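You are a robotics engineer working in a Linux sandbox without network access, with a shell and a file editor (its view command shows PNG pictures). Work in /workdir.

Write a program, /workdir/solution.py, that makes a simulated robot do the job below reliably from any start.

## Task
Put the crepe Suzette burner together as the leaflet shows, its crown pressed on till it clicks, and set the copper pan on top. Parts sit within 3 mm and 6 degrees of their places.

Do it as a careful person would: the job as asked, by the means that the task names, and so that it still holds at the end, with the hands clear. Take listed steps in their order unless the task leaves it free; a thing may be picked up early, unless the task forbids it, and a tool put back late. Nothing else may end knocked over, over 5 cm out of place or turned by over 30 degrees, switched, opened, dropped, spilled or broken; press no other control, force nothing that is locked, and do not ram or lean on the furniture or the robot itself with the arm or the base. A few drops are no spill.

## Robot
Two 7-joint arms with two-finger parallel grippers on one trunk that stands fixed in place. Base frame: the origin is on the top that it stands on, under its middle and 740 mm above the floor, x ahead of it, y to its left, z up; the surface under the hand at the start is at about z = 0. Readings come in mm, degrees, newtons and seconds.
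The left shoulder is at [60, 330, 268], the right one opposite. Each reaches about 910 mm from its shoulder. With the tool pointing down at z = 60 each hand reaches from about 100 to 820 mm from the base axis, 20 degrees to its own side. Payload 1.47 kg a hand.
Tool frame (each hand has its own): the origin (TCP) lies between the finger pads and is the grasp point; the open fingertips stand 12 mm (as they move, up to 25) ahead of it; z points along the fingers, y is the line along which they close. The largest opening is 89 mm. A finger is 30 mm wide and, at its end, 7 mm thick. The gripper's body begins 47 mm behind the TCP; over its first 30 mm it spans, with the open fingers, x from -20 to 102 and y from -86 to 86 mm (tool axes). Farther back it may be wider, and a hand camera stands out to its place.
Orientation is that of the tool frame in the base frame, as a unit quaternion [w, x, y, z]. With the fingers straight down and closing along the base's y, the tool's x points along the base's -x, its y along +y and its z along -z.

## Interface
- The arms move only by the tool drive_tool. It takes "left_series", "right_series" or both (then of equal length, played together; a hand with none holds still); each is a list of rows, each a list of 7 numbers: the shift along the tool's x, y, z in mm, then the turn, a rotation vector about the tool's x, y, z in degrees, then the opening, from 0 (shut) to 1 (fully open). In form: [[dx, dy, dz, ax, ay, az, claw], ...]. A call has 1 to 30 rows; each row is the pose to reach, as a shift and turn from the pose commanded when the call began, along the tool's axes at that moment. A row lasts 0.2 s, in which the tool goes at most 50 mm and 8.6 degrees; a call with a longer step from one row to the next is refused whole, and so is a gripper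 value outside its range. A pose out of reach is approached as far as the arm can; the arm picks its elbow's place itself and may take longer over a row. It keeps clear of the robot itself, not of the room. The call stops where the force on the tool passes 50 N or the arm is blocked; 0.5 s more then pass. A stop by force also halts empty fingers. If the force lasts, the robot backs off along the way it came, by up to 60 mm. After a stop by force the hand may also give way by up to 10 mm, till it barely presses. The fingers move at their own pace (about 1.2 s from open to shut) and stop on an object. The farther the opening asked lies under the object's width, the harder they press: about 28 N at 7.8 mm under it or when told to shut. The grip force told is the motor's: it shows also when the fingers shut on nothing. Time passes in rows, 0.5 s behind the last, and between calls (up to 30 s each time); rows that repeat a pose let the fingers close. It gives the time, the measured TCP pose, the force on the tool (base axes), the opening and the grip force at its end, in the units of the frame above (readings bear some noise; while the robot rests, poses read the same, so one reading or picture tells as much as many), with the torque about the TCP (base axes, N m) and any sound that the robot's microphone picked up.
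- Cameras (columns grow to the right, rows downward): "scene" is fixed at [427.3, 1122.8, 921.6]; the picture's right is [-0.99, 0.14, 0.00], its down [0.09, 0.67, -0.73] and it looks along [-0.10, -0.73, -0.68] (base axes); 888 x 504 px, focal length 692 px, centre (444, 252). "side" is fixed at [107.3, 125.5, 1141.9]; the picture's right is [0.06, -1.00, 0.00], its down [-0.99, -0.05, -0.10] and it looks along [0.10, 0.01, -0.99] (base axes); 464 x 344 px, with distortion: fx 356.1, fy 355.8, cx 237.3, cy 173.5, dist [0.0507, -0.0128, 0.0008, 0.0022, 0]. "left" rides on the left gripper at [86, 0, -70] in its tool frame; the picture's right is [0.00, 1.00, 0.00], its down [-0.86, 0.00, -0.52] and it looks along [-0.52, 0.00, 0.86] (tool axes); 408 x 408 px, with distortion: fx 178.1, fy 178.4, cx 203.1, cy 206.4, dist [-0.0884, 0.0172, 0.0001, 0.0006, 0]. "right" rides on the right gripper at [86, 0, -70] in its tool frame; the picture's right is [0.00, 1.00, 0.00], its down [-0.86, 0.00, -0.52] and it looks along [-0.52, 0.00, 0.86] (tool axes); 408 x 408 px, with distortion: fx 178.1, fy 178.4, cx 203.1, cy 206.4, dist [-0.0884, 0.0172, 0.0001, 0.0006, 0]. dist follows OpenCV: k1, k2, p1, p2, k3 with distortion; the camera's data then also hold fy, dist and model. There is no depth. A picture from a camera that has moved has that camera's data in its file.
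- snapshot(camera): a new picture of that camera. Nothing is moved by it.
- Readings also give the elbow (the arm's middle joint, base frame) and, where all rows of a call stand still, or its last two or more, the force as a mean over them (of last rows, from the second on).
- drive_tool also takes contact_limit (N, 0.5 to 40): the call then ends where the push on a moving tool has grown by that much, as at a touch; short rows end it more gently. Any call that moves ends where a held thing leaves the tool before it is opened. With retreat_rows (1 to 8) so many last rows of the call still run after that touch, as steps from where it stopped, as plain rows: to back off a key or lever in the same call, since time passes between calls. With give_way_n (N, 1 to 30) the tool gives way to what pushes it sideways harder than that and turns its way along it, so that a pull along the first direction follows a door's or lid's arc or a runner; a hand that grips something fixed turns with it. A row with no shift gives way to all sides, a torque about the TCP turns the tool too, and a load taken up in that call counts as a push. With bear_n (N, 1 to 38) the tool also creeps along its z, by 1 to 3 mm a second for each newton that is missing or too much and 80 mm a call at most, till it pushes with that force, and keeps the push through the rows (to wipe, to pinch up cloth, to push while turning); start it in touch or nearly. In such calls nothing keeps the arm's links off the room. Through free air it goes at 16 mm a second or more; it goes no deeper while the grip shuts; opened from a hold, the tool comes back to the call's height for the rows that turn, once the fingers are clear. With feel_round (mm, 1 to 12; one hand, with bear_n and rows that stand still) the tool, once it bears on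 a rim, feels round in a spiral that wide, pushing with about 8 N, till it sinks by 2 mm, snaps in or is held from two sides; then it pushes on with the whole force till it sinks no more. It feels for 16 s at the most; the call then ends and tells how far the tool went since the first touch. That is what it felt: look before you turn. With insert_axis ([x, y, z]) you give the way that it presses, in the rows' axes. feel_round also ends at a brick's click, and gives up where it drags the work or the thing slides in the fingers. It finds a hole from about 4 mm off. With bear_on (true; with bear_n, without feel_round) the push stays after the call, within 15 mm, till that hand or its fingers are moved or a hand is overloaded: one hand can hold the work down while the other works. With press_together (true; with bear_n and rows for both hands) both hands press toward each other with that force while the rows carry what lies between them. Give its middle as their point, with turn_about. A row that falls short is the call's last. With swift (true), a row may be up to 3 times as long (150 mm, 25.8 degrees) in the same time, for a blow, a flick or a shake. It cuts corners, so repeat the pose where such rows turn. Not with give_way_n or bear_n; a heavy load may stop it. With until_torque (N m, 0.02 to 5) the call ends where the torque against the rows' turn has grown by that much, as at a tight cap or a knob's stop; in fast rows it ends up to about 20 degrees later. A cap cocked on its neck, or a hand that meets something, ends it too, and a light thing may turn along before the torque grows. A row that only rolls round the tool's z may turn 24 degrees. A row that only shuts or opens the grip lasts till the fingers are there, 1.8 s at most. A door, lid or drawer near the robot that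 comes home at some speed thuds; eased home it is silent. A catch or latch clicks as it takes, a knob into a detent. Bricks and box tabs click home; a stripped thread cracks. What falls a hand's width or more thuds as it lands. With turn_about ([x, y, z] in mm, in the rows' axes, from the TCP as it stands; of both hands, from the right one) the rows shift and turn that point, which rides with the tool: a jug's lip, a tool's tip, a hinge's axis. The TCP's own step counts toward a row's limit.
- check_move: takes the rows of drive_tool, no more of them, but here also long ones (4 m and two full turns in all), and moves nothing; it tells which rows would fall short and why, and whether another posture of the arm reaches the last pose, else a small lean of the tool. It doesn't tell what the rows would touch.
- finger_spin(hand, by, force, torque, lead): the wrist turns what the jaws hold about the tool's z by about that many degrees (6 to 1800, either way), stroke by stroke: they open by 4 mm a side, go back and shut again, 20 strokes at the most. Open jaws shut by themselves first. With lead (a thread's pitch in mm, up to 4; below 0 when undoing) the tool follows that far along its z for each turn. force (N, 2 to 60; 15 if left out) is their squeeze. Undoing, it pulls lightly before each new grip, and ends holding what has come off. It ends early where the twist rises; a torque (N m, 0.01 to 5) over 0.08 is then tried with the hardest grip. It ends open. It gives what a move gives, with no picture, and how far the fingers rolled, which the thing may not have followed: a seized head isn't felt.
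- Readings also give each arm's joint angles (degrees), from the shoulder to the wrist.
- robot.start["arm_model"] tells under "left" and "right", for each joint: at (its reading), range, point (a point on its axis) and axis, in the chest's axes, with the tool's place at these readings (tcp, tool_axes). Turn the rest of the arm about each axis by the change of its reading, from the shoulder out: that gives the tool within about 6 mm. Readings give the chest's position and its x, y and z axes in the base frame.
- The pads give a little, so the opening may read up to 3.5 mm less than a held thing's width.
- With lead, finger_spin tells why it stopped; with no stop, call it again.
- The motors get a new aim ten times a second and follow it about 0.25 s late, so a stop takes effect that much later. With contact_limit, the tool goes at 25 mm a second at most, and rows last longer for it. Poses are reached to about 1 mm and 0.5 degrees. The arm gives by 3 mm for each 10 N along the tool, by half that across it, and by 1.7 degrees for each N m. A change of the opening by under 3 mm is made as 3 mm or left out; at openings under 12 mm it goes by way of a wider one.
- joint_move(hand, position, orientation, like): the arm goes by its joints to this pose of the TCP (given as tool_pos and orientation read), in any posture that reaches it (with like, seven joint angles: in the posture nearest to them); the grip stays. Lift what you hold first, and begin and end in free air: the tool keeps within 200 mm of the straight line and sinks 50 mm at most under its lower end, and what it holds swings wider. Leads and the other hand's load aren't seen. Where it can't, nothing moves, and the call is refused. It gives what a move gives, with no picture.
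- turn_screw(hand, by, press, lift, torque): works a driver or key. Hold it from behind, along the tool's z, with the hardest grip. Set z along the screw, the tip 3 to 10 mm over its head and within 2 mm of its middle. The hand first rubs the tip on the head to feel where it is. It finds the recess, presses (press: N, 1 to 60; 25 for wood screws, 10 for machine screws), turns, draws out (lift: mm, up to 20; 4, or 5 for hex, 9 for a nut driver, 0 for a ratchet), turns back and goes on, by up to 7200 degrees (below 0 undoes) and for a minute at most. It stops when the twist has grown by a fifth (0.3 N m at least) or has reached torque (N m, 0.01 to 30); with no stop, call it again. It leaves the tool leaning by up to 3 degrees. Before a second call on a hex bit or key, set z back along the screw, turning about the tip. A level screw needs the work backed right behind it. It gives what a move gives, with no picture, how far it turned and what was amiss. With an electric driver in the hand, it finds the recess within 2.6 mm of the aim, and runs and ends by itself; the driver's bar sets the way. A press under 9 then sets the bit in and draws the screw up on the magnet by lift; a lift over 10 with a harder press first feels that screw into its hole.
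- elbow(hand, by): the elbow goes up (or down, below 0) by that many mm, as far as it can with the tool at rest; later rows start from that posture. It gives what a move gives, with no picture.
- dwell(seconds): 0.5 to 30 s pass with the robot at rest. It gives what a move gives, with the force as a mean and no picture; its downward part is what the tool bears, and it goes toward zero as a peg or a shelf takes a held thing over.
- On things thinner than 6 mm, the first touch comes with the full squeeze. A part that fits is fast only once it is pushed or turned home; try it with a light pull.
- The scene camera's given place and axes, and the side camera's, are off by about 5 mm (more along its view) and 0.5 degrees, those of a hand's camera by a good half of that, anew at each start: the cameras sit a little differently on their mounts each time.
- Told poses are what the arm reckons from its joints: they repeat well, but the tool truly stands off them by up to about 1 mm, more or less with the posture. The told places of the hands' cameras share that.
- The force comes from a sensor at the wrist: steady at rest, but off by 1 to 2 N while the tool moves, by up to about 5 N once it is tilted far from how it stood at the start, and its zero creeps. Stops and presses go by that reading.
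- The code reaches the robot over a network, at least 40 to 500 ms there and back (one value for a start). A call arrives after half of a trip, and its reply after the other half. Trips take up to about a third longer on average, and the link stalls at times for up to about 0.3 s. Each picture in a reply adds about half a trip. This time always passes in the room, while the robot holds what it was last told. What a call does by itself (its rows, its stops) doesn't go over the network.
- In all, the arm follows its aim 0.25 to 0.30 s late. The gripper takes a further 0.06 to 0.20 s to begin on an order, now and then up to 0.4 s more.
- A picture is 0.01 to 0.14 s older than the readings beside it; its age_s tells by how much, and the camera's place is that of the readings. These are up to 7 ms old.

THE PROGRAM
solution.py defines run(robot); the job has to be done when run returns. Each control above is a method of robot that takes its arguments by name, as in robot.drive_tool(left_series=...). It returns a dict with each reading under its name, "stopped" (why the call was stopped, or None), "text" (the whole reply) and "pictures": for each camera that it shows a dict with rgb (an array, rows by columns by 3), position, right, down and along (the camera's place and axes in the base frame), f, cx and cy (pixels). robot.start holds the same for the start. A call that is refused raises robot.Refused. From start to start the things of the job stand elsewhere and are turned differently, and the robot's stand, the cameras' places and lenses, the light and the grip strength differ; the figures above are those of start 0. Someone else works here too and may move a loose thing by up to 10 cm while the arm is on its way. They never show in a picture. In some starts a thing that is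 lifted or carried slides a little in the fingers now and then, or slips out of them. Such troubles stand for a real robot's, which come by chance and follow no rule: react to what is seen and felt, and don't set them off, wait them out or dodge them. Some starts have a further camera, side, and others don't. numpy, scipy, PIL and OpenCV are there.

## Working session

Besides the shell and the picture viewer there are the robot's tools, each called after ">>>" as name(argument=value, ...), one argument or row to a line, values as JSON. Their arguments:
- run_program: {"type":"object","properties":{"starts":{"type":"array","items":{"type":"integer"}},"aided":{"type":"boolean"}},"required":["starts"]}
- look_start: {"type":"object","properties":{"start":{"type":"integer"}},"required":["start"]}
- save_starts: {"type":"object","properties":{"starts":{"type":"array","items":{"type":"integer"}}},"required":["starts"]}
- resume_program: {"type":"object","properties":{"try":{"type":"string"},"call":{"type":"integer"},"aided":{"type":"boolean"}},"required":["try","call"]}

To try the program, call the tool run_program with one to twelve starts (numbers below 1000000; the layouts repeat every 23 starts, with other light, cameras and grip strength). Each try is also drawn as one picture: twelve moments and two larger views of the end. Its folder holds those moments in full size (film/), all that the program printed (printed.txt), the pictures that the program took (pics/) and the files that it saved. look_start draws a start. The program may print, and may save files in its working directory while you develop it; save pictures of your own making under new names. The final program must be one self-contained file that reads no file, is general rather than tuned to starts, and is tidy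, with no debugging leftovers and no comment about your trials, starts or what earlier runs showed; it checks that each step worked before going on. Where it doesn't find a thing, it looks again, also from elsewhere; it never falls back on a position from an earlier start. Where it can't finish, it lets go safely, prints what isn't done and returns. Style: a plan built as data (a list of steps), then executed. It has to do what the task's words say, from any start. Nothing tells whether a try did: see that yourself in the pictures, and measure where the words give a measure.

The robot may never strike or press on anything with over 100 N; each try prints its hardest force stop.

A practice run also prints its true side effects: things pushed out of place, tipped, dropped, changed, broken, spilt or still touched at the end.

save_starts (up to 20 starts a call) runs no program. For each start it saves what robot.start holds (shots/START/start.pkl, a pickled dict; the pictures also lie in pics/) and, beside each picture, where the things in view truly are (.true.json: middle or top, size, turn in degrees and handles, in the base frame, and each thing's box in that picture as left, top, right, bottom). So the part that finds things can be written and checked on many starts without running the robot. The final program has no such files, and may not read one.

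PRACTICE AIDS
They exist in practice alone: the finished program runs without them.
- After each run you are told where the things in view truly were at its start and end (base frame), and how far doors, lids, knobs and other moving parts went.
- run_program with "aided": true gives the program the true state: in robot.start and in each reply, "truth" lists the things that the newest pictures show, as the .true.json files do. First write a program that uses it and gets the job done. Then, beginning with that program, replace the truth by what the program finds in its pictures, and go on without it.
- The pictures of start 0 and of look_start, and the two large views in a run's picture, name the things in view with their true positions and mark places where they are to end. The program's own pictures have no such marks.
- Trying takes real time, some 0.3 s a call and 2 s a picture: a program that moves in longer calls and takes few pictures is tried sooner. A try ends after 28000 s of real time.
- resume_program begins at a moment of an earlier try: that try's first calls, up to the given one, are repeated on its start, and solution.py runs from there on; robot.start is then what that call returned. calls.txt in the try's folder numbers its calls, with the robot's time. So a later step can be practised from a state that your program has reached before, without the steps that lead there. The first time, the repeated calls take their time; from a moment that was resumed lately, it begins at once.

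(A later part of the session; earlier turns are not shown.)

```bash
cd /workdir; cat src/a_geom.py src/b_arm.py
```

```text
from contextlib import suppress
from dataclasses import dataclass, replace
from functools import cached_property
from itertools import cycle, product
from typing import Callable

import cv2
import numpy as np
from scipy.fft import fft2, ifft2, next_fast_len
from scipy.optimize import least_squares
from scipy.sparse.csgraph import dijkstra
from scipy.spatial.transform import Rotation

# ----------------------------------------------------------------------------
# Geometry. Lengths are in mm, angles in degrees, poses are 4 x 4 matrices.
# ----------------------------------------------------------------------------

X, Y, Z = 0, 1, 2


def spin(axis, degrees):
    """Rotation matrices about one coordinate axis."""
    angle = np.radians(np.asarray(degrees, float))
    i, j = ((1, 2), (2, 0), (0, 1))[axis]
    matrix = np.zeros(angle.shape + (3, 3))
    matrix[..., axis, axis] = 1
    matrix[..., i, i] = matrix[..., j, j] = np.cos(angle)
    matrix[..., j, i] = np.sin(angle)
    matrix[..., i, j] = -np.sin(angle)
    return matrix


def frame(position=(0, 0, 0), rotation=np.eye(3)):
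    pose = np.zeros(np.shape(position)[:-1] + (4, 4))
    pose[..., :3, :3], pose[..., :3, 3], pose[..., 3, 3] = rotation, position, 1
    return pose


def shift(x=0.0, y=0.0, z=0.0):
    return frame((x, y, z))


def turn(axis, degrees):
    return frame(rotation=spin(axis, degrees))


def upright(x, y, z=0.0, yaw=0.0):
    return frame((x, y, z), spin(Z, yaw))


def inverse(pose):
    return frame(-pose[:3, :3].T @ pose[:3, 3], pose[:3, :3].T)


def carry(pose, points):
    return np.asarray(points, float) @ pose[:3, :3].T + pose[:3, 3]


def from_twist(twist):
    """The pose for a shift and a rotation vector."""
    return frame(twist[..., :3], Rotation.from_rotvec(twist[..., 3:], degrees=True).as_matrix())


def to_twist(pose):
    return np.r_[pose[:3, 3], Rotation.from_matrix(pose[:3, :3]).as_rotvec(degrees=True)]


def wrap(degrees, period=360):
    return (np.asarray(degrees) + period / 2) % period - period / 2


def heading(vector):
    return float(np.degrees(np.arctan2(vector[1], vector[0])))


def yaw_of(pose):
    return heading(pose[:3, X])


def lean_of(pose):
    return float(np.degrees(np.arccos(np.clip(pose[Z, Z], -1, 1))))


def length(vectors):
    return np.linalg.norm(vectors, axis=-1)


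def between(values, low, high):
    return (values > low) & (values < high)


@dataclass
class Block:
    """A box with rounded upright edges that stands on its pose; a cylinder is all rounding."""

    pose: np.ndarray
    height: float
    radius: float = 0.0
    half_x: float = 0.0
    half_y: float = 0.0
    bore: float = 0.0
    trust: float = 1.0       # gaps count so many times over where the block's place is known closely
    least: float = -np.inf   # no gap counts as less, for a place that is only better avoided

    def placed(self, pose, trust=1.0):
        return replace(self, pose=pose @ self.pose, trust=trust)

    def distance(self, points):
        x, y, z = np.moveaxis((points - self.pose[:3, 3]) @ self.pose[:3, :3], -1, 0)
        beside = corner_distance(abs(x) - self.half_x, abs(y) - self.half_y) - self.radius
        if self.bore:
            beside = np.maximum(beside, self.bore - np.hypot(x, y))
        return corner_distance(beside, np.maximum(-z, z - self.height))

    def balls(self):
        """Balls (x, y, z, radius) that roughly fill a block that is no wider than long."""
        radius = self.radius + self.half_y
        inset = min(radius / 2, self.height / 2)
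        return placed_balls(self.pose, np.array([
            (x, 0, z, radius) for x in np.arange(-self.half_x, self.half_x + 1, 22.0)
            for z in np.arange(inset, self.height - inset + 1, 20.0)]))


def placed_balls(pose, balls):
    return np.c_[carry(pose, balls[:, :3]), balls[:, 3]]


def corner_distance(a, b):
    """Signed distance from the quadrant in which both a and b are negative."""
    return np.hypot(np.maximum(a, 0), np.maximum(b, 0)) + np.minimum(np.maximum(a, b), 0)


# ----------------------------------------------------------------------------
# The arms: kinematics, bulk and paths through free air
# ----------------------------------------------------------------------------

UPPER_ARM = np.array([52.5, 0, 293.0])
FOREARM = np.array([-77.5, 0, 342.5])
WRIST_TO_TCP = np.array([-76.0, 0, 247.0])
FINGERS_DOWN = frame(rotation=np.diag([-1.0, 1, -1]))
CAMERA = shift(86, 0, -70) @ turn(Y, -31.15) @ turn(Z, 90)
FULL_GAP = 89.0
JOINT_WEIGHT = np.array([1, 1, 0.7, 0.8, 0.5, 0.5, 0.2])
PATH_SEARCHES = ((25, 50), (13, 120), (5, 500))  # the margins that a way should keep, and the tries with each
CARRY_MARGIN = 20.0
MOST_AZIMUTH = 150.0    # no arm swings round behind its shoulder
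OWN_MARGIN = 5.0        # added where an arm comes near itself
FINGERTIP_GRACE = 18.0  # fingertips may come this much nearer to the table
CARRY_HEIGHTS = (15, 45, 80, 120, 165)

# Balls (link, x, y, z, radius) that cover the left arm; the right one is its mirror image.
LINK_BALLS = np.array([
    (1, 0, -60, 0, 60), (1, 0, -52, 70, 60), (1, 0, -15, 130, 58), (1, 0, 0, 190, 55),
    (2, 25, 0, 245, 55), (2, 52, 0, 293, 58),
    (3, 0, 72, 0, 60), (3, -62, 70, 45, 62), (3, -77, 30, 110, 60), (3, -77, 0, 170, 52),
    (4, 0, 20, -120, 50), (4, 0, 55, -60, 46), (4, 0, 55, 0, 50),
    (5, 0, 0, 0, 50), (5, -76, 0, -5, 52), (5, -76, 0, 40, 48), (5, -76, 0, 85, 48)])
UPPER_BALLS, LOWER_BALLS = slice(0, 4), slice(10, None)

# The pole that stands between the arms.
POLE = [Block(shift(), 50, radius=52), Block(shift(), 110, radius=25),
        Block(shift(-20, 0, 83), 28, radius=20, half_x=77, half_y=13),
        Block(shift(0, 0, 105) @ turn(Y, -15.3), 760, radius=24),
        Block(shift(-60, 0, 780), 200, radius=60, half_x=130)]
FENCE = Block(shift(-1100), 2000, half_x=1000)  # no arm crosses over behind the pole


def finger_reach(gap):
    """How far the fingertips stand ahead of the TCP at this opening."""
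    return np.sqrt(55**2 - (gap / 2 - 8.9) ** 2) - 30


def gripper_balls(gap):
    """Balls (x, y, z, radius) in the tool frame that cover the gripper and its camera."""
    y, z = gap / 2, finger_reach(gap)
    finger = [(x, y + 4, z - back, 5) for x in (-10, 0, 10) for back in (5, 15, 25)]
    finger += [(x, y + 10, z - 36, 10) for x in (-6, 6)]
    linkage = [(0, y + 18, z - 48, 16), (0, y + 25, z - 61, 19), (0, y / 2 + 32, -72, 22)]
    side = np.array(finger + linkage + [(0, 33, -68, 29), (0, 24, -100, 37), (0, 48, -155, 15)])
    middle = [(0, 0, -68, 29), (0, 0, -135, 45), (-40, 0, -90, 22), (-40, 0, -112, 22),
              (98, 0, -82, 22), (72, 0, -100, 13), (50, 0, -116, 13)]
    return np.vstack([side, side * (1, -1, 1, 1), middle])


def effort(turns):
    """How much it takes to turn the joints by these angles."""
    return length(turns * JOINT_WEIGHT)


def passage(start, goal, step=1.5):
    return np.linspace(start, goal, int(effort(goal - start) / step) + 2)


def grow(tree, target, free):
    """Extend a tree, a list of ways from its root, towards a posture. Gives the new way, if it gets anywhere."""
    way = tree[effort(np.array([way[-1] for way in tree]) - target).argmin()]
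    postures = passage(way[-1], target)
    reached = np.cumprod(free(postures)).sum()
    if reached < min(5, len(postures)):
        return None
    tree.append(way + [target if reached == len(postures) else postures[reached * 3 // 4]])
    return tree[-1]


def shortened(way, free):
    """The way without the postures that can be left out."""
    for index in range(len(way) - 1, 1, -1):
        if free(passage(way[0], way[index])).all():
            return way[:1] + shortened(way[index:], free)
    return way[:1] + shortened(way[1:], free) if way else way


def cheapest(nodes, costs, free):
    """The cheapest free way from the first of some postures to the second, or None. Cost 0 means no leg."""
    checked = set()
    while len(checked) < 800:
        before = dijkstra(costs, indices=1, return_predecessors=True)[1]
        route = [0]
        while route[-1] > 1 or len(route) == 1:
            route.append(before[route[-1]])
        if route[-1] < 0:
            break
        fresh = [leg for leg in zip(route, route[1:]) if leg not in checked]
        if not fresh:
            return list(nodes[route])
        for a, b in fresh:
            checked |= {(a, b), (b, a)}
            if not free(passage(nodes[a], nodes[b])).all():
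                costs[a, b] = costs[b, a] = 0
    return None


class Arm:
    """The geometry of one arm. Joint angles come singly or as rows."""

    def __init__(self, name, start):
        model = start["arm_model"][name]
        self.shoulder = np.add(start["chest position"], model["point"][0])
        self.side = np.sign(self.shoulder[Y])
        self.sense = np.where(np.arange(7) % 2, 1, model["axis"][0][Z])
        self.low, self.high = np.array(model["range"]).T
        self.low[0], self.high[0] = -MOST_AZIMUTH, MOST_AZIMUTH
        foot = shift(*self.shoulder[:2])
        self.column = [Block(foot, 20, radius=64), Block(foot, 325, radius=52),
                       Block(foot @ shift(-60), 90, radius=10, half_x=30, half_y=25)]
        self.shoulder_room = Block(foot @ shift(z=205), 200, radius=120)

    def links(self, joints):
        """The place and the axes of each link; the last one is the tool."""
        angles = np.asarray(joints, float) * self.sense
        place = np.broadcast_to(self.shoulder, angles.shape[:-1] + (3,))
        axes, links = np.eye(3), []
        for index, offset in enumerate((None, None, None, UPPER_ARM, FOREARM, None, WRIST_TO_TCP)):
            if offset is not None:
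                place = place + axes @ offset
            axes = axes @ spin(Y if index % 2 else Z, angles[..., index] + 180 * (index == 6))
            links.append((place, axes))
        return links

    def tool(self, joints):
        return frame(*self.links(joints)[-1])

    def balls(self, joints, tool_balls):
        """Centres and radii of the balls that cover the arm and what rides on its tool."""
        links = self.links(joints)
        groups = [LINK_BALLS[LINK_BALLS[:, 0] == index, 1:4] * (1, self.side, 1) for index in range(6)]
        centres = [place[..., None, :] + group @ np.swapaxes(axes, -1, -2)
                   for (place, axes), group in zip(links, groups + [tool_balls[:, :3]])]
        return np.concatenate(centres, -2), np.r_[LINK_BALLS[:, 4], tool_balls[:, 3]]

    def gaps(self, joints, tool_balls, room):
        """How near the arm comes to the table, to itself and to each of the room's blocks."""
        centres, radii = self.balls(joints, tool_balls)
        lower = centres[..., LOWER_BALLS, :]
        own = length(lower[..., None, :] - centres[..., None, UPPER_BALLS, :]) - radii[UPPER_BALLS]
        own = np.min([own.min(-1)] + [block.distance(lower) for block in self.column], 0)
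        gaps = [centres[..., Z] - radii + np.where(radii <= 10, FINGERTIP_GRACE, 0),
                own - radii[LOWER_BALLS] - OWN_MARGIN]
        gaps += [np.maximum((block.distance(centres) - radii) * block.trust, block.least) for block in room]
        return np.stack([gap.min(-1) for gap in gaps], -1)

    def clearance(self, joints, tool_balls, room):
        return self.gaps(joints, tool_balls, room).min(-1)

    def postures(self, pose):
        """Joint angles that put the tool there, sampled along the elbow's free swing."""
        axes = pose[:3, :3] * (-1, -1, 1)
        away = axes.T @ (pose[:3, 3] - self.shoulder)
        j7 = wrap(heading((-away[X], away[Y])) + np.arange(-180, 180, 3.0))
        wrist_axes = axes @ spin(Z, -j7)
        span = pose[:3, 3] - wrist_axes @ WRIST_TO_TCP - self.shoulder
        upper, fore = length(UPPER_ARM), length(FOREARM)
        with np.errstate(invalid="ignore"):
            j4 = np.degrees(np.arccos((length(span) ** 2 - upper**2 - fore**2) / (2 * upper * fore))
                            + np.arctan2(*UPPER_ARM[::2]) - np.arctan2(*FOREARM[::2]))
            by_elbow = spin(Y, -j4) @ UPPER_ARM + FOREARM
            by_wrist = np.einsum("nji,nj->ni", wrist_axes, span)
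            roll = np.degrees(np.arcsin(-by_wrist[:, Y] / by_elbow[:, X]))
        found = []
        for j5 in (roll, wrap(180 - roll)):
            j6 = wrap(np.degrees(np.arctan2(by_elbow[:, X] * np.cos(np.radians(j5)), by_elbow[:, Z])
                                 - np.arctan2(by_wrist[:, X], by_wrist[:, Z])))
            ball = wrist_axes @ spin(Y, -j6) @ spin(Z, -j5) @ spin(Y, -j4)
            for way in (1, -1):
                j1 = np.degrees(np.arctan2(way * ball[:, 1, 2], way * ball[:, 0, 2]))
                j2 = np.degrees(way * np.arccos(np.clip(ball[:, 2, 2], -1, 1)))
                j3 = np.degrees(np.arctan2(way * ball[:, 2, 1], -way * ball[:, 2, 0]))
                found.append(np.stack([j1, j2, j3, j4, j5, j6, j7], 1))
        joints = np.concatenate(found) * self.sense
        return joints[between(joints, self.low + 4, self.high - 4).all(1)]

    def strain(self, joints):
        """How awkward postures are: twisted, stretched out or near the joints' ends."""
        spare = np.minimum(joints - self.low, self.high - joints)
        return ((joints[..., 2] / 45) ** 2 + (joints[..., 4] / 70) ** 2 + (joints[..., 6] / 200) ** 2
                + ((np.maximum(22 - spare, 0) / 10) ** 2).sum(-1)
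                + (np.maximum(55 - joints[..., 3], 0) / 15) ** 2)

    def nearest(self, pose, joints):
        """The posture for this pose that lies closest to the given one, if there is any."""
        found = self.postures(pose)
        return found[effort(found - joints).argmin()] if len(found) else None

    def freedom(self, ends, tool_balls, room, margin):
        """A test of postures on a way between two ends: they keep a margin, as far as the ends allow."""
        at_ends = self.gaps(ends, tool_balls, room)

        def free(joints):
            needed = (at_ends - 3 + 0.7 * effort(joints[:, None] - ends)[..., None]).min(1)
            return (self.gaps(joints, tool_balls, room) > np.minimum(needed, margin)).all(1)

        return free

    def path(self, start, goal, tool_balls, room):
        """Postures to pass through from start to goal in free air, both included, or None."""
        ends, chance = np.array([start, goal]), np.random.default_rng(0)

        def aim(nearby):
            if chance.random() < 0.4:
                return chance.normal(nearby, 9 / JOINT_WEIGHT)
            back, out = chance.uniform((-10, -30), (45, 30))
            middle = start + chance.random() * (goal - start) + (0, -back, 0, -out, 0, back + out, 0)
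            return chance.normal(middle, chance.uniform(0, 15) / JOINT_WEIGHT)

        for margin, rounds in PATH_SEARCHES:
            free = self.freedom(ends, tool_balls, room, margin)
            trees = [[start]], [[goal]]
            for count in range(rounds):
                tree, other = trees if count % 2 else trees[::-1]
                target = aim(tree[chance.integers(len(tree))][-1]) if count else goal
                branch = grow(tree, np.clip(target, self.low + 4, self.high - 4) if count else goal, free)
                meeting = branch and grow(other, branch[-1], free)
                if meeting and np.allclose(meeting[-1], branch[-1]):
                    way = branch + meeting[::-1]
                    return shortened(way if count % 2 else way[::-1], free)
        return None

    def low_path(self, guide, tool_balls, room):
        """Short legs near a path through free air that keep a load level and close above the table."""
        guide = np.vstack([passage(a, b, 7)[:-1] for a, b in zip(guide, guide[1:])] + guide[-1:])
        end, chance = self.tool(guide[-1]), np.random.default_rng(0)
        on_table = end[Z, 3] - (carry(end, tool_balls[:, :3])[:, Z] - tool_balls[:, 3]).min()
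        nodes = [guide[0], guide[-1], *guide[1:-1]]
        for posture in chance.choice(guide, 220):
            tool = self.tool(posture)
            place = chance.normal(tool[:2, 3], chance.uniform(20, 100))
            axes = spin(Z, yaw_of(tool @ inverse(end))) @ end[:3, :3]
            nodes += [self.nearest(frame([*place, on_table + height], axes), posture) for height in CARRY_HEIGHTS]
        nodes = np.array([node for node in nodes if node is not None])
        free = self.freedom(nodes[:2], tool_balls, room, CARRY_MARGIN)
        nodes = nodes[free(nodes)]
        tools, efforts = self.tool(nodes), effort(nodes[:, None] - nodes)
        risks = np.maximum(tools[:, Z, 3] - on_table, 0) / 30 + 40 * (1 - tools[:, Z, :3] @ end[Z, :3])
        short = (length(tools[:, None, :3, 3] - tools[:, :3, 3]) < 140) & (efforts < 35)
        return cheapest(nodes, short * (efforts + 5) * (1 + np.add.outer(risks, risks)), free)
```

```bash
cd /workdir; cat src/c_parts.py
```

```text
# ----------------------------------------------------------------------------
# The things on the table. Each has its own frame, with z = 0 under its foot.
# ----------------------------------------------------------------------------

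EDGE_STEP = 2.0
EDGE, DARK, WARM, INK = "edge", "dark", "warm", "ink"
UPRIGHT = np.eye(4)


def circle(radius, z, x=0.0, y=0.0, arc=(0, 360)):
    """Edge samples: rows of a point and the edge's direction there."""
    count = round(np.radians(arc[1] - arc[0]) * radius / EDGE_STEP)
    angle = np.radians(arc[0] + (np.arange(count) + 0.5) / count * (arc[1] - arc[0]))
    cos, sin = np.cos(angle), np.sin(angle)
    return np.c_[x + radius * cos, y + radius * sin, z + 0 * angle, -sin, cos, 0 * angle]


def line(start, end, step=EDGE_STEP):
    span = np.subtract(end, start, dtype=float)
    count = max(2, round(length(span) / step))
    share = np.arange(1, count + 1)[:, None] / (count + 1)
    return np.c_[start + share * span, np.tile(span / length(span), (count, 1))]


def rings(radii, z, x=0.0, y=0.0):
    return np.vstack([circle(radius, z, x, y) for radius in radii])


def stripes(x0, x1, ys, z):
    return np.vstack([line((x0, y, z), (x1, y, z)) for y in ys])


def plate(outline, half):
    """The edges of a plate with this outline in x and z."""
    sides = [line((a[0], y, a[1]), (b[0], y, b[1])) for a, b in zip(outline, outline[1:]) for y in (-half, half)]
    corners = [line((x, -half, z), (x, half, z), 1.0) for x, z in dict.fromkeys(outline)]
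    return np.vstack(sides + corners)


def box(x0, x1, half, z0, z1):
    return plate([(x0, z0), (x0, z1), (x1, z1), (x1, z0), (x0, z0)], half)


def moved(pose, edges):
    return np.c_[carry(pose, edges[:, :3]), edges[:, 3:] @ pose[:3, :3].T]


@dataclass
class Grasp:
    tool: np.ndarray    # the tool's pose in the part's frame
    width: float
    opening: float
    cost: float
    inset: float = 0.0  # so much of the way in and out goes along the fingers

    @property
    def release(self):
        return min(self.opening, self.width + 12)

    def balls(self, gap):
        """The gripper's bulk at the grasp and on its way there along the fingers."""
        balls = gripper_balls(gap)
        return np.vstack([balls, balls - (0, 0, self.inset, 0)]) if self.inset else balls


def pinches(place, width, opening, tilts=(0, 15, -15, 30, -30, 45, -45), cost=0.0):
    """Grasps whose fingertips reach down to `place` and close along its y, upright or leaning."""
    grasps = []
    for tilt in tilts:
        lean = np.sin(np.radians(tilt))
        tool = place @ shift(z=(15 - 20 * abs(lean)) * abs(lean)) @ turn(Y, tilt) @ turn(Z, 180) @ FINGERS_DOWN
        tool = tool @ shift(-20 * lean, 0, -finger_reach(width))
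        grasps.append(Grasp(tool, width, opening, cost + abs(tilt) / 12 + (tilt < 0)))
    return grasps


@dataclass(eq=False)
class Shape:
    name: str
    edges: np.ndarray
    solid: Callable      # solid(x, y, z) is true inside the thing
    bulk: list           # blocks that enclose it
    marks: list = ()     # (kind, level samples, weight): what it is known by from afar
    drums: list = ()     # upright cylinders as blocks, whose outline depends on the view
    period: float = 360  # it is the same after a turn by so much; 0 if it is round
    grasps: list = ()
    lookalikes: list = ()  # poses in which it looks nearly the same
    sides: list = ()       # poses in which it comes to lie if it falls over
    side_marks: list = ()

    def attitude(self, pose):
        """The way of resting on the table, upright or on a side, that is nearest to this pose."""
        return max([UPRIGHT, *self.sides], key=lambda attitude: attitude[Z, :3] @ pose[Z, :3])

    def outline(self, eye):
        """Its edges for an eye at this place in its frame."""
        edges = [self.edges]
        for drum in self.drums:
            towards = carry(inverse(drum.pose), eye)[:2]
            if length(towards) > drum.radius:
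                aside = np.degrees(np.arccos(drum.radius / length(towards)))
                side = line((drum.radius + 0.01, 0, 0), (drum.radius + 0.01, 0, drum.height))
                edges += [moved(drum.pose @ turn(Z, heading(towards) + way * aside), side) for way in (-1, 1)]
        return np.vstack(edges)


def joined(members):
    """One shape made of several (shape, pose); the first gives it its name."""
    def solid(*coordinates):
        points = np.stack(coordinates, -1)
        return np.any([shape.solid(*np.moveaxis(carry(inverse(pose), points), -1, 0)) for shape, pose in members], 0)

    return replace(members[0][0], solid=solid,
                   edges=np.vstack([moved(pose, shape.edges) for shape, pose in members]),
                   drums=[drum.placed(pose) for shape, pose in members for drum in shape.drums])


def base_shape():
    """The post with its notch stands towards -y."""
    post = [plate([(x * 14.5, 16), (x * 9.6, 71.8)], 7.35) for x in (-1, 1)]
    post.append(plate([(-4.55, 64.8), (4.55, 64.8)], 7.35))
    steps = [circle(*step) for step in ((84.8, 1.8), (84.8, 12), (80.9, 16), (56.1, 16), (53.4, 24),
                                        (31.1, 24), (31.1, 32.2), (27.3, 32.2))]

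    def solid(x, y, z):
        r = np.hypot(x, y)
        body = z < np.interp(r, [53.4, 56, 56.05, 80.9, 84.7, 84.75], [24, 22, 16, 16, 12, -99])
        top = np.interp(abs(x), [4.55, 7.6, 9.6, 14.5, 14.6], [64.8, 71.8, 71.8, 16, -99])
        return (z > 1.8) & (body | between(r, 27.3, 31.1) & (z < 32.2) | between(y, -69.8, -55.1) & (z < top))

    return Shape(
        "burner base", np.vstack(steps + [moved(shift(0, -62.45), np.vstack(post))]), solid,
        bulk=[Block(shift(), 16, 85), Block(shift(), 24, 56), Block(shift(), 32, 31, bore=26),
              Block(shift(0, -62.5), 72, half_x=12, half_y=7.5)],
        marks=[(EDGE, circle(84.8, 10), 0.3), (DARK, rings((45, 75), 16), 0.3), (WARM, circle(29, 32), 0.2),
               (WARM, rings((3, 6), 62, 0, -62), 0.1), (WARM, rings((3, 6), 32, 0, -62), 0.1)])


def cup_shape():
    def solid(x, y, z):
        r = np.hypot(x, y)
        return (r < 25) & between(z, 0, np.where(r > 21.85, 36, 4))

    return Shape(
        "fuel cup", np.vstack([rings((25, 21.85), 36), circle(25, 0), circle(21.85, 4)]), solid,
        bulk=[Block(shift(), 36, 25)],
        marks=[(EDGE, circle(25, 36), 0.4), (EDGE, circle(21.85, 36), 0.6), (EDGE, circle(23, 3), 0.3),
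               (WARM, rings((5, 12, 19), 36), -1.0)],
        drums=[Block(shift(z=2), 33, 25)], period=0, grasps=pinches(shift(z=12), 50, 70))


def wick_shape():
    def solid(x, y, z):
        return between(z, 0, np.interp(np.hypot(x, y), [5.2, 6.95, 7, 20.9, 21], [54, 51, 26, 26, -99]))

    return Shape(
        "wick block", np.vstack([rings((21, 7), 26), circle(21, 1.5), circle(5.2, 54)]), solid,
        bulk=[Block(shift(), 26, 21), Block(shift(), 54, 7)],
        marks=[(EDGE, circle(21, 26), 0.5), (EDGE, circle(21, 3), 0.3), (WARM, rings((2, 4), 36), 0.25),
               (WARM, rings((2, 4), 46), 0.25), (WARM, rings((17, 26), 26), -0.5)],
        drums=[Block(shift(z=3), 22, 21), Block(shift(z=27), 24, 7)],
        period=0, grasps=pinches(shift(z=35), 14, 34))


def crown_shape():
    def solid(x, y, z):
        return between(np.hypot(x, y), 7.8, 29) & between(z, 0, 14)

    return Shape(
        "burner crown", np.vstack([rings((29, 7.8), 14), circle(29, 0)]), solid,
        bulk=[Block(shift(), 14, 29)],
        marks=[(EDGE, circle(29, 14), 0.5), (EDGE, circle(7.8, 14), 0.15), (WARM, rings((13, 19, 25), 14), 0.45),
               (WARM, rings((39, 45), 14), -0.6)],
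        drums=[Block(shift(z=1), 12, 29)], period=0, grasps=pinches(shift(z=2.5), 58, 78))


def regulator_shape():
    """The disc lies at the origin and the arm runs along x."""
    edges = [circle(25, z, arc=(10, 350)) for z in (0, 3.1)] + [stripes(26, 83, (-3.7, 3.7), z) for z in (0, 3.1)]
    edges += [circle(2.54, 3.1, *(spin(Z, angle) @ (18.57, 0, 0))[:2]) for angle in range(0, 360, 30)]
    edges += [rings((11.57, 7.64), 11), circle(11.57, 3.1), box(84.1, 119.7, 7.7, 0, 14)]

    def solid(x, y, z):
        r = np.hypot(x, y)
        return ((between(r, 7.64, 25) | between(x, 20, 90) & (abs(y) < 3.7)) & between(z, 0, 3.1)
                | between(r, 7.64, 11.57) & between(z, 0, 11)
                | between(x, 84.1, 119.7) & (abs(y) < 7.7) & between(z, 0, 14))

    grasps = pinches(upright(100, 0, 3, 180), 16, 36) + pinches(upright(100, 0, 3, 0), 16, 36, cost=4)
    for yaw in (0, 45, 135, 180, 225, 315):
        grasps += pinches(upright(0, 0, 4.8, yaw), 23.1, 40, cost=4)
    return Shape(
        "flame regulator", np.vstack(edges), solid,
        bulk=[Block(shift(), 3, 25), Block(shift(), 11, 11.6), Block(shift(55), 3, half_x=35, half_y=4),
              Block(shift(102), 14, half_x=18, half_y=7.7)],
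        marks=[(EDGE, circle(25, 3), 0.35), (EDGE, stripes(28, 82, (-3.7, 3.7), 3), 0.3),
               (EDGE, stripes(86, 118, (-8.5, 8.5), 10), 0.2), (DARK, stripes(88, 116, (-4, 0, 4), 10), 0.4),
               (DARK, stripes(70, 135, (-24, 24), 10), -0.4), (WARM, rings((12, 20), 3), -0.4)],
        grasps=grasps)


NOTCHES = (90, -30, 210)


def guard_shape():
    """The window faces -y, as the base's post does."""
    edges = []
    for radius in (57, 60):
        front = -np.sqrt(radius**2 - 15**2)
        edges += [circle(radius, 0, arc=(-73, 253)), circle(radius, 62, arc=(-103, -77))]
        edges += [line((x, front, 0), (x, front, 62)) for x in (-15, 15)]
        edges += [circle(radius, 84, arc=(angle + 5, angle + 115)) for angle in NOTCHES]
    notch = moved(shift(0, -58.33), plate([(-4.5, 84), (-4.5, 70), (4.5, 70), (4.5, 84)], 1.5))
    edges += [moved(turn(Z, angle + 90), notch) for angle in NOTCHES]

    def solid(x, y, z):
        in_notch = (abs(wrap(np.degrees(np.arctan2(y, x)) - 90, 120)) < 4.55) & (z > 70)
        in_window = (abs(x) < 15) & (y < 0) & (z < 62)
        return between(np.hypot(x, y), 57, 60) & between(z, 0, 84) & ~in_notch & ~in_window

    grasps = [grasp for angle in NOTCHES for offset in (30, 60, 90) for way in (90, -90)
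              for grasp in pinches(turn(Z, angle + offset) @ upright(57.7, 0, 60, way), 5, 26, (0, 15, -15))]
    return Shape(
        "wind guard", np.vstack(edges), solid,
        bulk=[Block(shift(), 84, 60, bore=57)],
        marks=[(EDGE, rings((56.5, 60.5), 84), 0.5), (WARM, circle(58.5, 76), 0.35), (WARM, circle(58.5, 32), 0.35)],
        drums=[Block(shift(z=2), 81, 60)], grasps=grasps, lookalikes=[turn(Z, 120), turn(Z, 240)])


def support_shape():
    """The slot that straddles the guard's wall lies at the origin, the tall tip towards x."""
    outline = [(-14.6, 0), (-14.6, 16), (-34.6, 30.3), (-34.6, 42.2), (17.5, 42.2), (22.5, 49),
               (29, 49), (29, 32.3), (14.6, 16), (14.6, 0)]

    def solid(x, y, z):
        top = np.interp(x, [17.5, 22.5], [42.2, 49])
        bottom = np.interp(x, [-34.6, -14.6, -14.5, 14.5, 14.6, 29], [30.3, 16, 0, 0, 16, 32.3])
        return (abs(y) < 3.95) & between(x, -34.6, 29) & between(z, bottom, top)

    grasps = pinches(upright(21, 0, 24, 180), 8, 22) + pinches(upright(-22, 0, 25, 0), 8, 22, cost=0.5)
    grasps += [grasp for yaw in (0, 180) for grasp in pinches(upright(0, 0, 33, yaw), 8, 22, cost=4)]
    sides = {way: shift(z=4) @ turn(X, 90 * way) @ shift(z=-30) for way in (1, -1)}
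    for way, facing in product(sides, (1, -1)):
        towards_top = facing * np.array([45, 35, 55, 15, 0, -15])
        lying = pinches(upright(-2.8, -7 * way, 1, -90 * way * facing), 63.6, 80, towards_top, cost=5)
        lying += pinches(upright(-5, 8.9 * way, 1, 90 - 90 * facing), 42.2, 54, (0, 15, -15), cost=5)
        grasps += [replace(grasp, tool=inverse(sides[way]) @ grasp.tool) for grasp in lying]
    edges = plate(outline, 4)
    around = np.vstack([line((-46, 0, z), (41, 0, z), 3) for z in range(-10, 60, 3)])
    inside = solid(*around[:, :3].T)
    return Shape(
        "pan support", edges, solid,
        bulk=[Block(shift(-3, 0, 16), 30, half_x=32, half_y=4), Block(shift(), 16, half_x=15, half_y=4)],
        marks=[(EDGE, stripes(-33, 27, (-4, 4), 42), 0.4), (DARK, stripes(-32, 26, (-1, 1), 38), 0.5),
               (DARK, stripes(-50, 45, (-24, 24), 38), -0.7)],
        grasps=grasps, lookalikes=[shift(-5) @ turn(Z, 180)], sides=list(sides.values()),
        side_marks=[(EDGE, edges[edges[:, Y] == 4] * (1, 0, 1, 1, 1, 1), 0.5), (DARK, around[inside], 0.7),
                    (DARK, around[~inside], -0.8)])


SLOTS = [shift(0, y, 4) for y in (-45, 0, 45)]


def rack_shape():
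    def solid(x, y, z):
        return (abs(x) < 30) & (abs(y) < 65) & between(z, 0, 16)

    edges = box(-30, 30, 65, 0, 16)
    return Shape(
        "slotted block", edges, solid,
        bulk=[Block(shift(), 16, half_x=30, half_y=65)],
        marks=[(EDGE, edges[edges[:, Z] == 16], 0.6), (WARM, stripes(-26, 26, (-59, -22, 22, 59), 16), 0.6),
               (WARM, stripes(-26, 26, (-80, 80), 16), -0.3), (DARK, stripes(-24, 24, (-45, 0, 45), 38), 0.2),
               (DARK, stripes(-60, 60, (-90, 90), 16), -0.2)],
        period=180)


def pan_shape():
    """The bowl lies at the origin and the handle runs along x."""
    handle = [(91, 23), (112, 35), (200, 43), (200, 34.6), (112, 26.6), (95, 17)]

    def solid(x, y, z):
        r = np.hypot(x, y)
        return ((r < 89.8) & between(z - np.interp(r, [69, 89.8], [2, 27]), -3, -0.2)
                | (abs(y) < 7.4) & between(x, 89, 200)
                & between(z - np.interp(x, [91, 112, 200], [23, 35, 43]), -8.4, 0))

    on_wall = shift(76, 0, 9.8) @ turn(Y, 39.8)
    grasps = [replace(grasp, inset=34) for angle in range(20, 341, 16) for way in (90, -90) for grasp in
              pinches(turn(Z, angle) @ on_wall @ turn(Z, way), 3, 12, [0], 6 - 6 * np.cos(np.radians(angle)))]
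    return Shape(
        "copper pan", np.vstack([circle(89.8, 27), circle(69, 2), plate(handle, 7.4)]), solid,
        bulk=[Block(shift(), 28, 90), Block(shift(145, 0, 20), 24, half_x=55, half_y=7.4)],
        marks=[(EDGE, circle(89.8, 26), 0.45), (EDGE, circle(69, 3), 0.3),
               (WARM, stripes(105, 195, (-3, 3), 36), 0.35)],
        grasps=grasps)


def leaflet_shape():
    """A board that leans back towards y, with three rows of drawings on it and a wall behind it."""
    sheet = shift(0, -94) @ turn(X, 62.5)

    def printed(middles, half, up):
        return moved(sheet, np.vstack([line((x - half, up, 0), (x + half, up, 0), 4) for x in middles]))

    def solid(x, y, z):
        return (abs(x) < 210) & (y < 45) & between(z, 0, (y + 93) * 1.9)

    rules = [printed([0], 205, up) for up in (0, 90, 178, 265, 297)]
    columns = [moved(sheet, line((x, 92, 0), (x, 265, 0), 4)) for x in (-210, -100, 0, 100, 210)]
    wall = Block(shift(0, 610), 2000, half_x=3000, half_y=500)
    odds_and_ends = Block(shift(0, 50), 140, half_x=3000, half_y=70, least=8)
    drawings, paper = (-150, -50, 50, 145), (-100, 0, 100)
    return Shape(
        "leaflet", np.vstack(rules + columns), solid,
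        bulk=[Block(sheet @ shift(0, 150, -100), 102, half_x=212, half_y=152), wall, odds_and_ends],
        marks=[(INK, printed(drawings, 22, 195), 0.35), (INK, printed(paper, 12, 228), -0.3),
               (INK, printed(drawings, 20, 114), 0.35), (INK, printed(paper, 16, 114), -0.35),
               (INK, printed((-117, 82), 20, 40), 0.3), (INK, printed((-178, -45, 0, 25), 18, 40), -0.35)])


BASE, CUP, WICK, CROWN, REGULATOR = base_shape(), cup_shape(), wick_shape(), crown_shape(), regulator_shape()
GUARD, SUPPORT, RACK, PAN = guard_shape(), support_shape(), rack_shape(), pan_shape()
LEAFLET = leaflet_shape()
```

```bash
cd /workdir; cat src/d_vision.py src/e_reach.py
```

```text
# ----------------------------------------------------------------------------
# Seeing: things are picked out on charts of the table, then fitted by their edges
# ----------------------------------------------------------------------------

FAR = 1e5


def edge_tensor(image, blur):
    """The products of the colour gradients, as three channels."""
    smooth = cv2.GaussianBlur(image, (0, 0), blur)
    dx, dy = (cv2.Sobel(smooth, -1, *order, scale=0.125) for order in ((1, 0), (0, 1)))
    return np.dstack([(dx * dx).mean(2), (dx * dy).mean(2), (dy * dy).mean(2)])


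def sample(image, places, how=cv2.INTER_LINEAR):
    return cv2.remap(image, places.astype(np.float32), None, how)


def edge_field(tensor, faint, spread):
    """Thinned edges as two channels, the cosine and sine of twice their direction."""
    doubled = tensor[..., 2] - tensor[..., 0] - 2j * tensor[..., 1]
    strength = np.sqrt(abs(doubled))
    across = np.exp(0.5j * np.angle(-doubled))
    places, step = np.dstack(np.indices(strength.shape)[::-1]), np.dstack([across.real, across.imag])
    crest = (strength >= sample(strength, places + step)) & (strength > sample(strength, places - step))
    field = crest * doubled / (abs(doubled) + faint**2)
    field = cv2.GaussianBlur(np.dstack([field.real, field.imag]).astype(np.float32), (0, 0), spread)
    return field * (2.3 * spread)


def doubled_direction(directions):
    x, y = np.moveaxis(directions, -1, 0)[:2]
    return np.stack([x * x - y * y, 2 * x * y], -1) / (x * x + y * y + 1e-12)[..., None]


def gripper_solid(gap):
    def solid(x, y, z):
        back, aside = finger_reach(gap) + 2 - z, abs(y) - gap / 2
        finger = (abs(x) < 17) & between(back, 0, 90) & between(aside, -1, np.interp(back, [25, 60], [11, 44]))
        links = (abs(x) < 17) & (back > 48) & between(aside, -14, 0)
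        return finger | links | (abs(x) < 30) & (abs(y) < 62) & between(z, -140, -38)
    return solid


def camera_pose(picture):
    axes = Rotation.from_matrix(np.c_[picture["right"], picture["down"], picture["along"]])
    return frame(picture["position"], axes.as_matrix())


class View:
    """One picture, with its camera and with the parts of the robot that are in its way."""

    def __init__(self, picture, mount, robot_balls, tool=None, gap=FULL_GAP):
        self.rgb = picture["rgb"].astype(np.float32)
        self.told = camera_pose(picture)
        self.pose = self.told @ mount
        self.focal = np.array([picture["f"], picture.get("fy", picture["f"])])
        self.centre = np.array([picture["cx"], picture["cy"]])
        self.distortion = picture.get("dist", np.zeros(5))
        self.tool = tool
        self.screens = [] if tool is None else [(tool, gripper_solid(gap))]
        self.depth = self.clear_depth(robot_balls)
        if tool is not None:
            robot_balls = np.vstack([robot_balls, placed_balls(tool, gripper_balls(gap)[:-3])])
        self.open = np.float32(self.clear_depth(robot_balls) == FAR)
        doubled = cv2.resize(self.rgb, None, fx=2, fy=2, interpolation=cv2.INTER_CUBIC)
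        self.tensor = edge_tensor(doubled, 1.0) * 4

    @cached_property
    def fields(self):
        """Edges blurred widely and narrowly, at twice the picture's size."""
        return [edge_field(self.tensor, 3.0, spread) for spread in (5.0, 2.0)]

    @cached_property
    def lit(self):
        """How far each pixel's surroundings are bright enough for edges to show."""
        grey = cv2.blur(self.rgb.mean(2), (3, 3))
        brightest = cv2.dilate(grey, np.ones((5, 5))) / np.percentile(grey[self.open > 0], 85)
        return np.clip((brightest - 0.12) / 0.16, 0.1, 1).astype(np.float32)

    @cached_property
    def tints(self):
        """How dark and how warm in colour each pixel is beside the table."""
        pixels = self.rgb[self.open > 0]
        low, high = np.percentile(pixels.sum(1), (55, 92))
        table = np.median(pixels[between(pixels.sum(1), low - 1, high + 1)], 0)
        relative = (cv2.GaussianBlur(self.rgb, (0, 0), 0.6) + 6) / (table + 6)
        warm = np.clip((np.log(relative[..., 0] / relative[..., 2]) - 0.25) / 0.3, 0, 1)
        return {DARK: np.clip((0.62 - relative.mean(2)) / 0.2, 0, 1) * (1 - warm), WARM: warm}

    def pixels(self, points):
        """Where points, given in the camera's frame, lie in the picture."""
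        flat = np.clip(points[..., :2] / np.maximum(points[..., 2:], 1), -2.5, 2.5)
        k1, k2, p1, p2, k3 = self.distortion
        r2 = (flat**2).sum(-1, keepdims=True)
        bent = flat * (1 + r2 * (k1 + r2 * (k2 + r2 * k3)) + 2 * (flat @ (p2, p1))[..., None]) + r2 * (p2, p1)
        return bent * self.focal + self.centre

    def project(self, poses, edges):
        """The pixels of edge samples, and the step in pixels from one sample to the next."""
        axes = np.swapaxes(poses[..., :3, :3], -1, -2)
        points = edges[:, :3] @ axes + poses[..., None, :3, 3]
        pixels = self.pixels(points)
        return pixels, (self.pixels(points + 0.1 * EDGE_STEP * edges[:, 3:] @ axes) - pixels) * 10

    def clear_depth(self, balls):
        """How far each pixel sees before it meets one of these balls."""
        depth = np.full(self.rgb.shape[:2], FAR, np.float32)
        centres = carry(inverse(self.pose), balls[:, :3])
        around = circle(6, 0)[:, :3] / 6
        for index in np.argsort(-length(centres)):
            centre, radius = centres[index], balls[index, 3]
            if centre[Z] > 0.7 * radius:
                rim = self.pixels(around @ np.linalg.svd(centre[None])[2][::-1] * radius + centre)
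                cv2.fillConvexPoly(depth, cv2.convexHull(rim.round().astype(np.int32)), length(centre))
        return np.pad(depth[3:-3, 3:-3], 3)

    def visible(self, shape, pose, screens):
        """The edges of a shape at this pose that neither it nor anything else hides."""
        eye = self.pose[:3, 3]
        edges = shape.outline(carry(inverse(pose), eye))
        pixels, steps = self.project(inverse(self.pose) @ pose, edges)
        in_front = length(carry(pose, edges[:, :3]) - eye) < sample(self.depth, pixels[None], cv2.INTER_NEAREST)[0]
        edges = edges[in_front & (length(steps) > 0.15)]
        for place, solid in [(pose, shape.solid), *self.screens, *screens]:
            points = carry(inverse(place) @ pose, edges[:, :3])
            rays = carry(inverse(place), eye) - points
            reach = length(rays)[:, None]
            share = np.minimum(np.linspace(1.5, min(reach.max(initial=2), 330), 170) / reach, 1)
            inside = solid(*(points.T[..., None] + rays.T[..., None] * share).astype(np.float32))
            edges = edges[~inside.any(1)]
        return edges

    def seek(self, pixels, normals, reach):
        """How far along each normal the picture has an edge, and how distinct it is."""
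        offsets = np.arange(-reach, reach + 0.01, 0.25)
        places = (pixels[:, None] + offsets[:, None] * normals[:, None]) * 2 + 0.5
        xx, xy, yy = np.moveaxis(sample(self.tensor, places, cv2.INTER_CUBIC), -1, 0)
        a, b = normals[:, :1], normals[:, 1:]
        across = np.sqrt(np.maximum(xx * a * a + 2 * xy * a * b + yy * b * b, 0))
        along = np.sqrt(np.maximum(xx + yy - across**2, 0))[:, 1:-1]
        before, here, after = across[:, :-2], across[:, 1:-1], across[:, 2:]
        crest = (here > before) & (here >= after) & (here > 2.5) & (here > 2 * along)
        merit = crest * np.sqrt(here) * np.exp(-2 * (offsets[1:-1] / reach) ** 2)
        best = np.arange(len(pixels)), merit.argmax(1)
        bend = np.minimum(before[best] - 2 * here[best] + after[best], -1e-6)
        between_samples = np.clip(0.125 * (before[best] - after[best]) / bend, -0.25, 0.25)
        return offsets[1:-1][best[1]] + between_samples, crest[best] * np.minimum(here[best] / 10, 1)


def adjust(sights, seen_from, spread, reaches=(3, 2, 1.5, 1.25)):
    """Fit some numbers so that edges meet the pictures; also tell how much of each sight then does.

    A sight is a view with the edges that show in it. seen_from(view, numbers) gives their pose
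    in that camera, and spread how far from zero the numbers may be expected.
    """
    numbers, nudges = np.zeros(len(spread)), np.eye(len(spread)) * 0.01
    for reach in reaches:
        rows = []
        for view, edges in sights:
            poses = np.array([seen_from(view, numbers + nudge) for nudge in [0, *nudges]])
            pixels, steps = view.project(poses, edges)
            normals = steps[0, :, ::-1] * (1, -1) / length(steps[0])[:, None]
            offsets, distinct = view.seek(pixels[0], normals, reach)
            slopes = ((pixels[1:] - pixels[0]) * normals).sum(-1).T / 0.01
            extent = np.minimum(length(steps[0]) / 2, 1) * sample(view.lit, pixels[:1])[0]
            rows.append((slopes, offsets, distinct, extent))
        slopes, offsets, distinct, _ = map(np.concatenate, zip(*rows))
        worth = np.concatenate([extent / (1 + extent.sum() / 60) for *_, extent in rows])
        change, prior = np.zeros(len(spread)), np.diag(1 / np.square(spread))
        for _ in range(5):
            weights = worth * distinct / (0.2 + (offsets - slopes @ change) ** 2 * (1.6 / reach) ** 2)
            weighted = slopes.T * weights
            change = np.linalg.solve(weighted @ slopes + prior, weighted @ offsets - prior @ numbers)
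        numbers = numbers + change
    tallies = [(extent @ ((distinct > 0) & (abs(offsets - slopes @ change) < 0.6)), extent.sum())
               for slopes, offsets, distinct, extent in rows]
    return numbers, np.array(tallies)


def agreement(sights, poses, sharp):
    """How well the edges of the sights lie on edges in the pictures, for each of many poses."""
    total, extent = np.zeros(len(poses)), 10.0
    for view, edges in sights:
        pixels, steps = view.project(inverse(view.pose) @ poses, edges[::1 + len(edges) // 300])
        field = sample(view.fields[sharp], pixels * 2 + 0.5)
        weights = np.minimum(length(steps[0]) / 2, 1)
        total += np.minimum((field * doubled_direction(steps)).sum(-1), 1) @ weights
        extent += weights.sum()
    return total / extent


@dataclass
class Fit:
    pose: np.ndarray
    score: float   # the share of its visible edges that the pictures bear out
    extent: float  # how much of its edges is visible, in pairs of pixels


def sights_of(shape, pose, views, screens):
    sights = [(view, view.visible(shape, pose, screens)) for view in views]
    return [sight for sight in sights if len(sight[1]) > 3]


def fit(shape, pose, views, spread, screens=(), pivot=None, hunt=True):
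    """Fit a shape's pose. It may be off by about `spread`, a twist about the pivot frame."""
    pivot = pose if pivot is None else pivot
    spread = np.maximum(spread, 0.01)
    local = inverse(pivot) @ pose
    sights = sights_of(shape, pose, views, screens)
    if sights and hunt:
        best, chance = np.zeros(6), np.random.default_rng(0)
        for scale, sharp in ((1, 0), (0.5, 0), (0.3, 1), (0.12, 1)):
            twists = best + np.vstack([np.zeros(6), chance.normal(0, scale * spread, (300, 6))])
            merit = agreement(sights, pivot @ from_twist(twists) @ local, sharp)
            best = twists[(merit - 0.004 * length(twists / spread) ** 2).argmax()]
        local = from_twist(best) @ local
        sights = sights_of(shape, pivot @ local, views, screens)
    if not sights:
        return Fit(pose, 0.0, 0.0)
    twist, tallies = adjust(sights, lambda view, twist: inverse(view.pose) @ pivot @ from_twist(twist) @ local,
                            spread, (2, 1.5, 1.25, 1.25))
    matched, extent = tallies.sum(0)
    return Fit(pivot @ from_twist(twist) @ local, matched / (extent + 3), extent)


def plainest(fits):
    """The first of some ever freer fits that is about as good as the best."""
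    best = max(found.score for found in fits)
    return next(found for found in fits if found.score > best - 0.06 - 7 / (found.extent + 20))


def best_turn(shape, pose, views, screens):
    """The pose, turned about its own upright to where the shape's edges agree best."""
    coarse = [pose @ turn(Z, yaw) for yaw in range(0, 360, 30)]
    fine = frame(np.zeros((15, 3)), spin(Z, np.arange(-14, 15, 2)))
    merits = [agreement(sights_of(shape, middle, views, screens), middle @ fine, 0) for middle in coarse]
    i, j = np.unravel_index(np.argmax(merits), np.shape(merits))
    return coarse[i] @ fine[j]


def mounting(shape, views, poses, screens):
    """How a hand's camera truly sits, from the poses that one thing seemed to have in its views."""
    spread = np.array([3, 3, 3, 0.4, 0.4, 0.4, 8, 8, 0.5, 0.1, 0.1, 4])
    sights = [(view, view.visible(shape, pose, screens)) for view, pose in zip(views, poses)]

    def seen_from(view, numbers):
        return inverse(view.told @ from_twist(numbers[:6])) @ stand @ from_twist(numbers[6:])

    def misfit(numbers):
        return np.concatenate([numbers / spread] + [
            np.subtract(*view.project(np.array([seen_from(view, numbers), inverse(view.pose) @ pose]),
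                                      edges[::10])[0]).ravel() for (view, edges), pose in zip(sights, poses)])

    stand = upright(*poses[-1][:2, 3], 0, yaw_of(poses[-1]))
    rough = least_squares(misfit, np.zeros(12)).x
    rest, tallies = adjust(sights, lambda view, numbers: seen_from(view, rough + numbers), spread)
    return from_twist((rough + rest)[:6]), stand @ from_twist((rough + rest)[6:]), min(np.divide(*tallies.T))


class Chart:
    """What some views show of a stretch of the table, mapped from above at any height."""

    def __init__(self, views, low, high, cell=2.0):
        self.views, self.cell, self.spectra = views, cell, {}
        counts = [next_fast_len(int(span / cell)) for span in np.subtract(high, low)]
        self.places = np.dstack(np.indices(counts[::-1])[::-1]) * cell + low

    def spectrum(self, kind, z):
        """The evidence for edges or for a tint at this height, ready for correlating."""
        if (kind, z) not in self.spectra:
            total, weights = 0, 0.01
            for view in self.views:
                points = carry(inverse(view.pose), np.dstack([self.places, np.full(self.places.shape[:2], z)]))
                pixels = view.pixels(points)
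                footprint = (length(points) / view.focal[0]) ** 2 * length(points) / abs(view.pose[Z, 3] - z)
                weight = sample(view.open, pixels) / footprint
                if kind == EDGE:
                    tensor = edge_tensor(sample(view.rgb, pixels, cv2.INTER_CUBIC), 0.7)
                    evidence = edge_field(tensor, self.cell * 0.8, 1.0) @ np.complex64([1, 1j])
                elif kind == INK:
                    grey = cv2.blur(sample(view.rgb.mean(2), pixels), (3, 3)) + 20
                    paper = cv2.morphologyEx(grey, cv2.MORPH_CLOSE, np.ones((round(100 / self.cell),) * 2))
                    evidence = np.clip((0.88 - grey / paper) / 0.15, 0, 1)
                else:
                    evidence = sample(view.tints[kind], pixels)
                total, weights = total + weight * evidence, weights + weight
            self.spectra[kind, z] = fft2((total / weights).astype(np.complex64))
        return self.spectra[kind, z]

    def likeness(self, marks, pose):
        """How much each place looks like these marks, if they are posed so about it."""
        total = 0
        for kind, samples, weight in marks:
            samples = moved(pose, samples)
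            stencil = np.zeros(self.places.shape[:2], np.complex64)
            columns, rows = np.round(samples[:, :2] / self.cell).astype(int).T
            values = doubled_direction(samples[:, 3:]) @ (1, 1j) if kind == EDGE else 1
            np.add.at(stencil, (rows, columns), values * weight / len(samples))
            total = total + self.spectrum(kind, round(samples[0, Z])) * fft2(stencil).conj()
        return ifft2(total).real

    def candidates(self, shape, allowed, count):
        """The likeliest poses of a shape among the allowed places, with their likeness."""
        yaws = np.arange(0, 360, 4.5)
        ways = [(shape.marks, turn(Z, yaw)) for yaw in yaws[yaws <= (shape.period if shape is not GUARD else 0)]]
        ways += [(shape.side_marks, turn(Z, yaw) @ side) for side in shape.sides for yaw in yaws[::2]]
        best, best_way = np.full(allowed.shape, -1.0), np.zeros(allowed.shape, int)
        for index, way in enumerate(ways):
            likeness = self.likeness(*way)
            best_way[likeness > best] = index
            best = np.maximum(best, likeness)
        best, found = np.where(allowed, best, -1), []
        for _ in range(count):
            peak = np.unravel_index(best.argmax(), best.shape)
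            found.append((shift(*self.places[peak]) @ ways[best_way[peak]][1], best[peak]))
            best[length(self.places - self.places[peak]) < 20] = -1
        return found


# ----------------------------------------------------------------------------
# Choosing how an arm takes a part and sets it down
# ----------------------------------------------------------------------------

@dataclass
class Stance:
    cost: float
    tool: np.ndarray    # the tool's pose at the foot of an upright stroke
    joints: np.ndarray  # the posture at its top


def crowding(clearance):
    return np.where(clearance < 3, np.inf, (np.maximum(22 - clearance, 0) / 8) ** 2)


def stance(arm, tool, rise, balls, room, limit=np.inf, like=None):
    """The best way to work an upright stroke that ends at this pose, if one costs less than limit."""
    options = arm.postures(tool)
    costs = arm.strain(options)
    if like is not None:
        costs = costs + effort(options - like) / 60
    order = np.argsort(costs)[:120:3]
    order = order[costs[order] < limit]
    if not len(order):
        return None
    costs = costs[order] + crowding(arm.clearance(options[order], balls, room))
    if costs.min() >= limit:
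        return None
    stroke = [options[order[costs.argmin()]]]
    for height in np.linspace(0, rise, 4)[1:]:
        joints = arm.nearest(shift(z=height) @ tool, stroke[-1])
        if joints is None or abs(joints - stroke[-1]).max() > 28:
            return None
        stroke.append(joints)
    stroke = np.array(stroke)
    cost = max(costs.min(), (arm.strain(stroke) + crowding(arm.clearance(stroke, balls, room))).max())
    return Stance(cost, tool, stroke[-1]) if cost < limit else None


def best_stance(arm, tools, rise, balls, room, limit=np.inf, like=None):
    best = None
    for tool in tools if limit > 0 else ():
        best = stance(arm, tool, rise, balls, room, best.cost if best else limit, like) or best
    return best


def turns_of(shape, pose):
    """All the poses that come to the same for this shape."""
    return [pose @ turn(Z, yaw) for yaw in np.arange(0, 360, shape.period or 15)]
```

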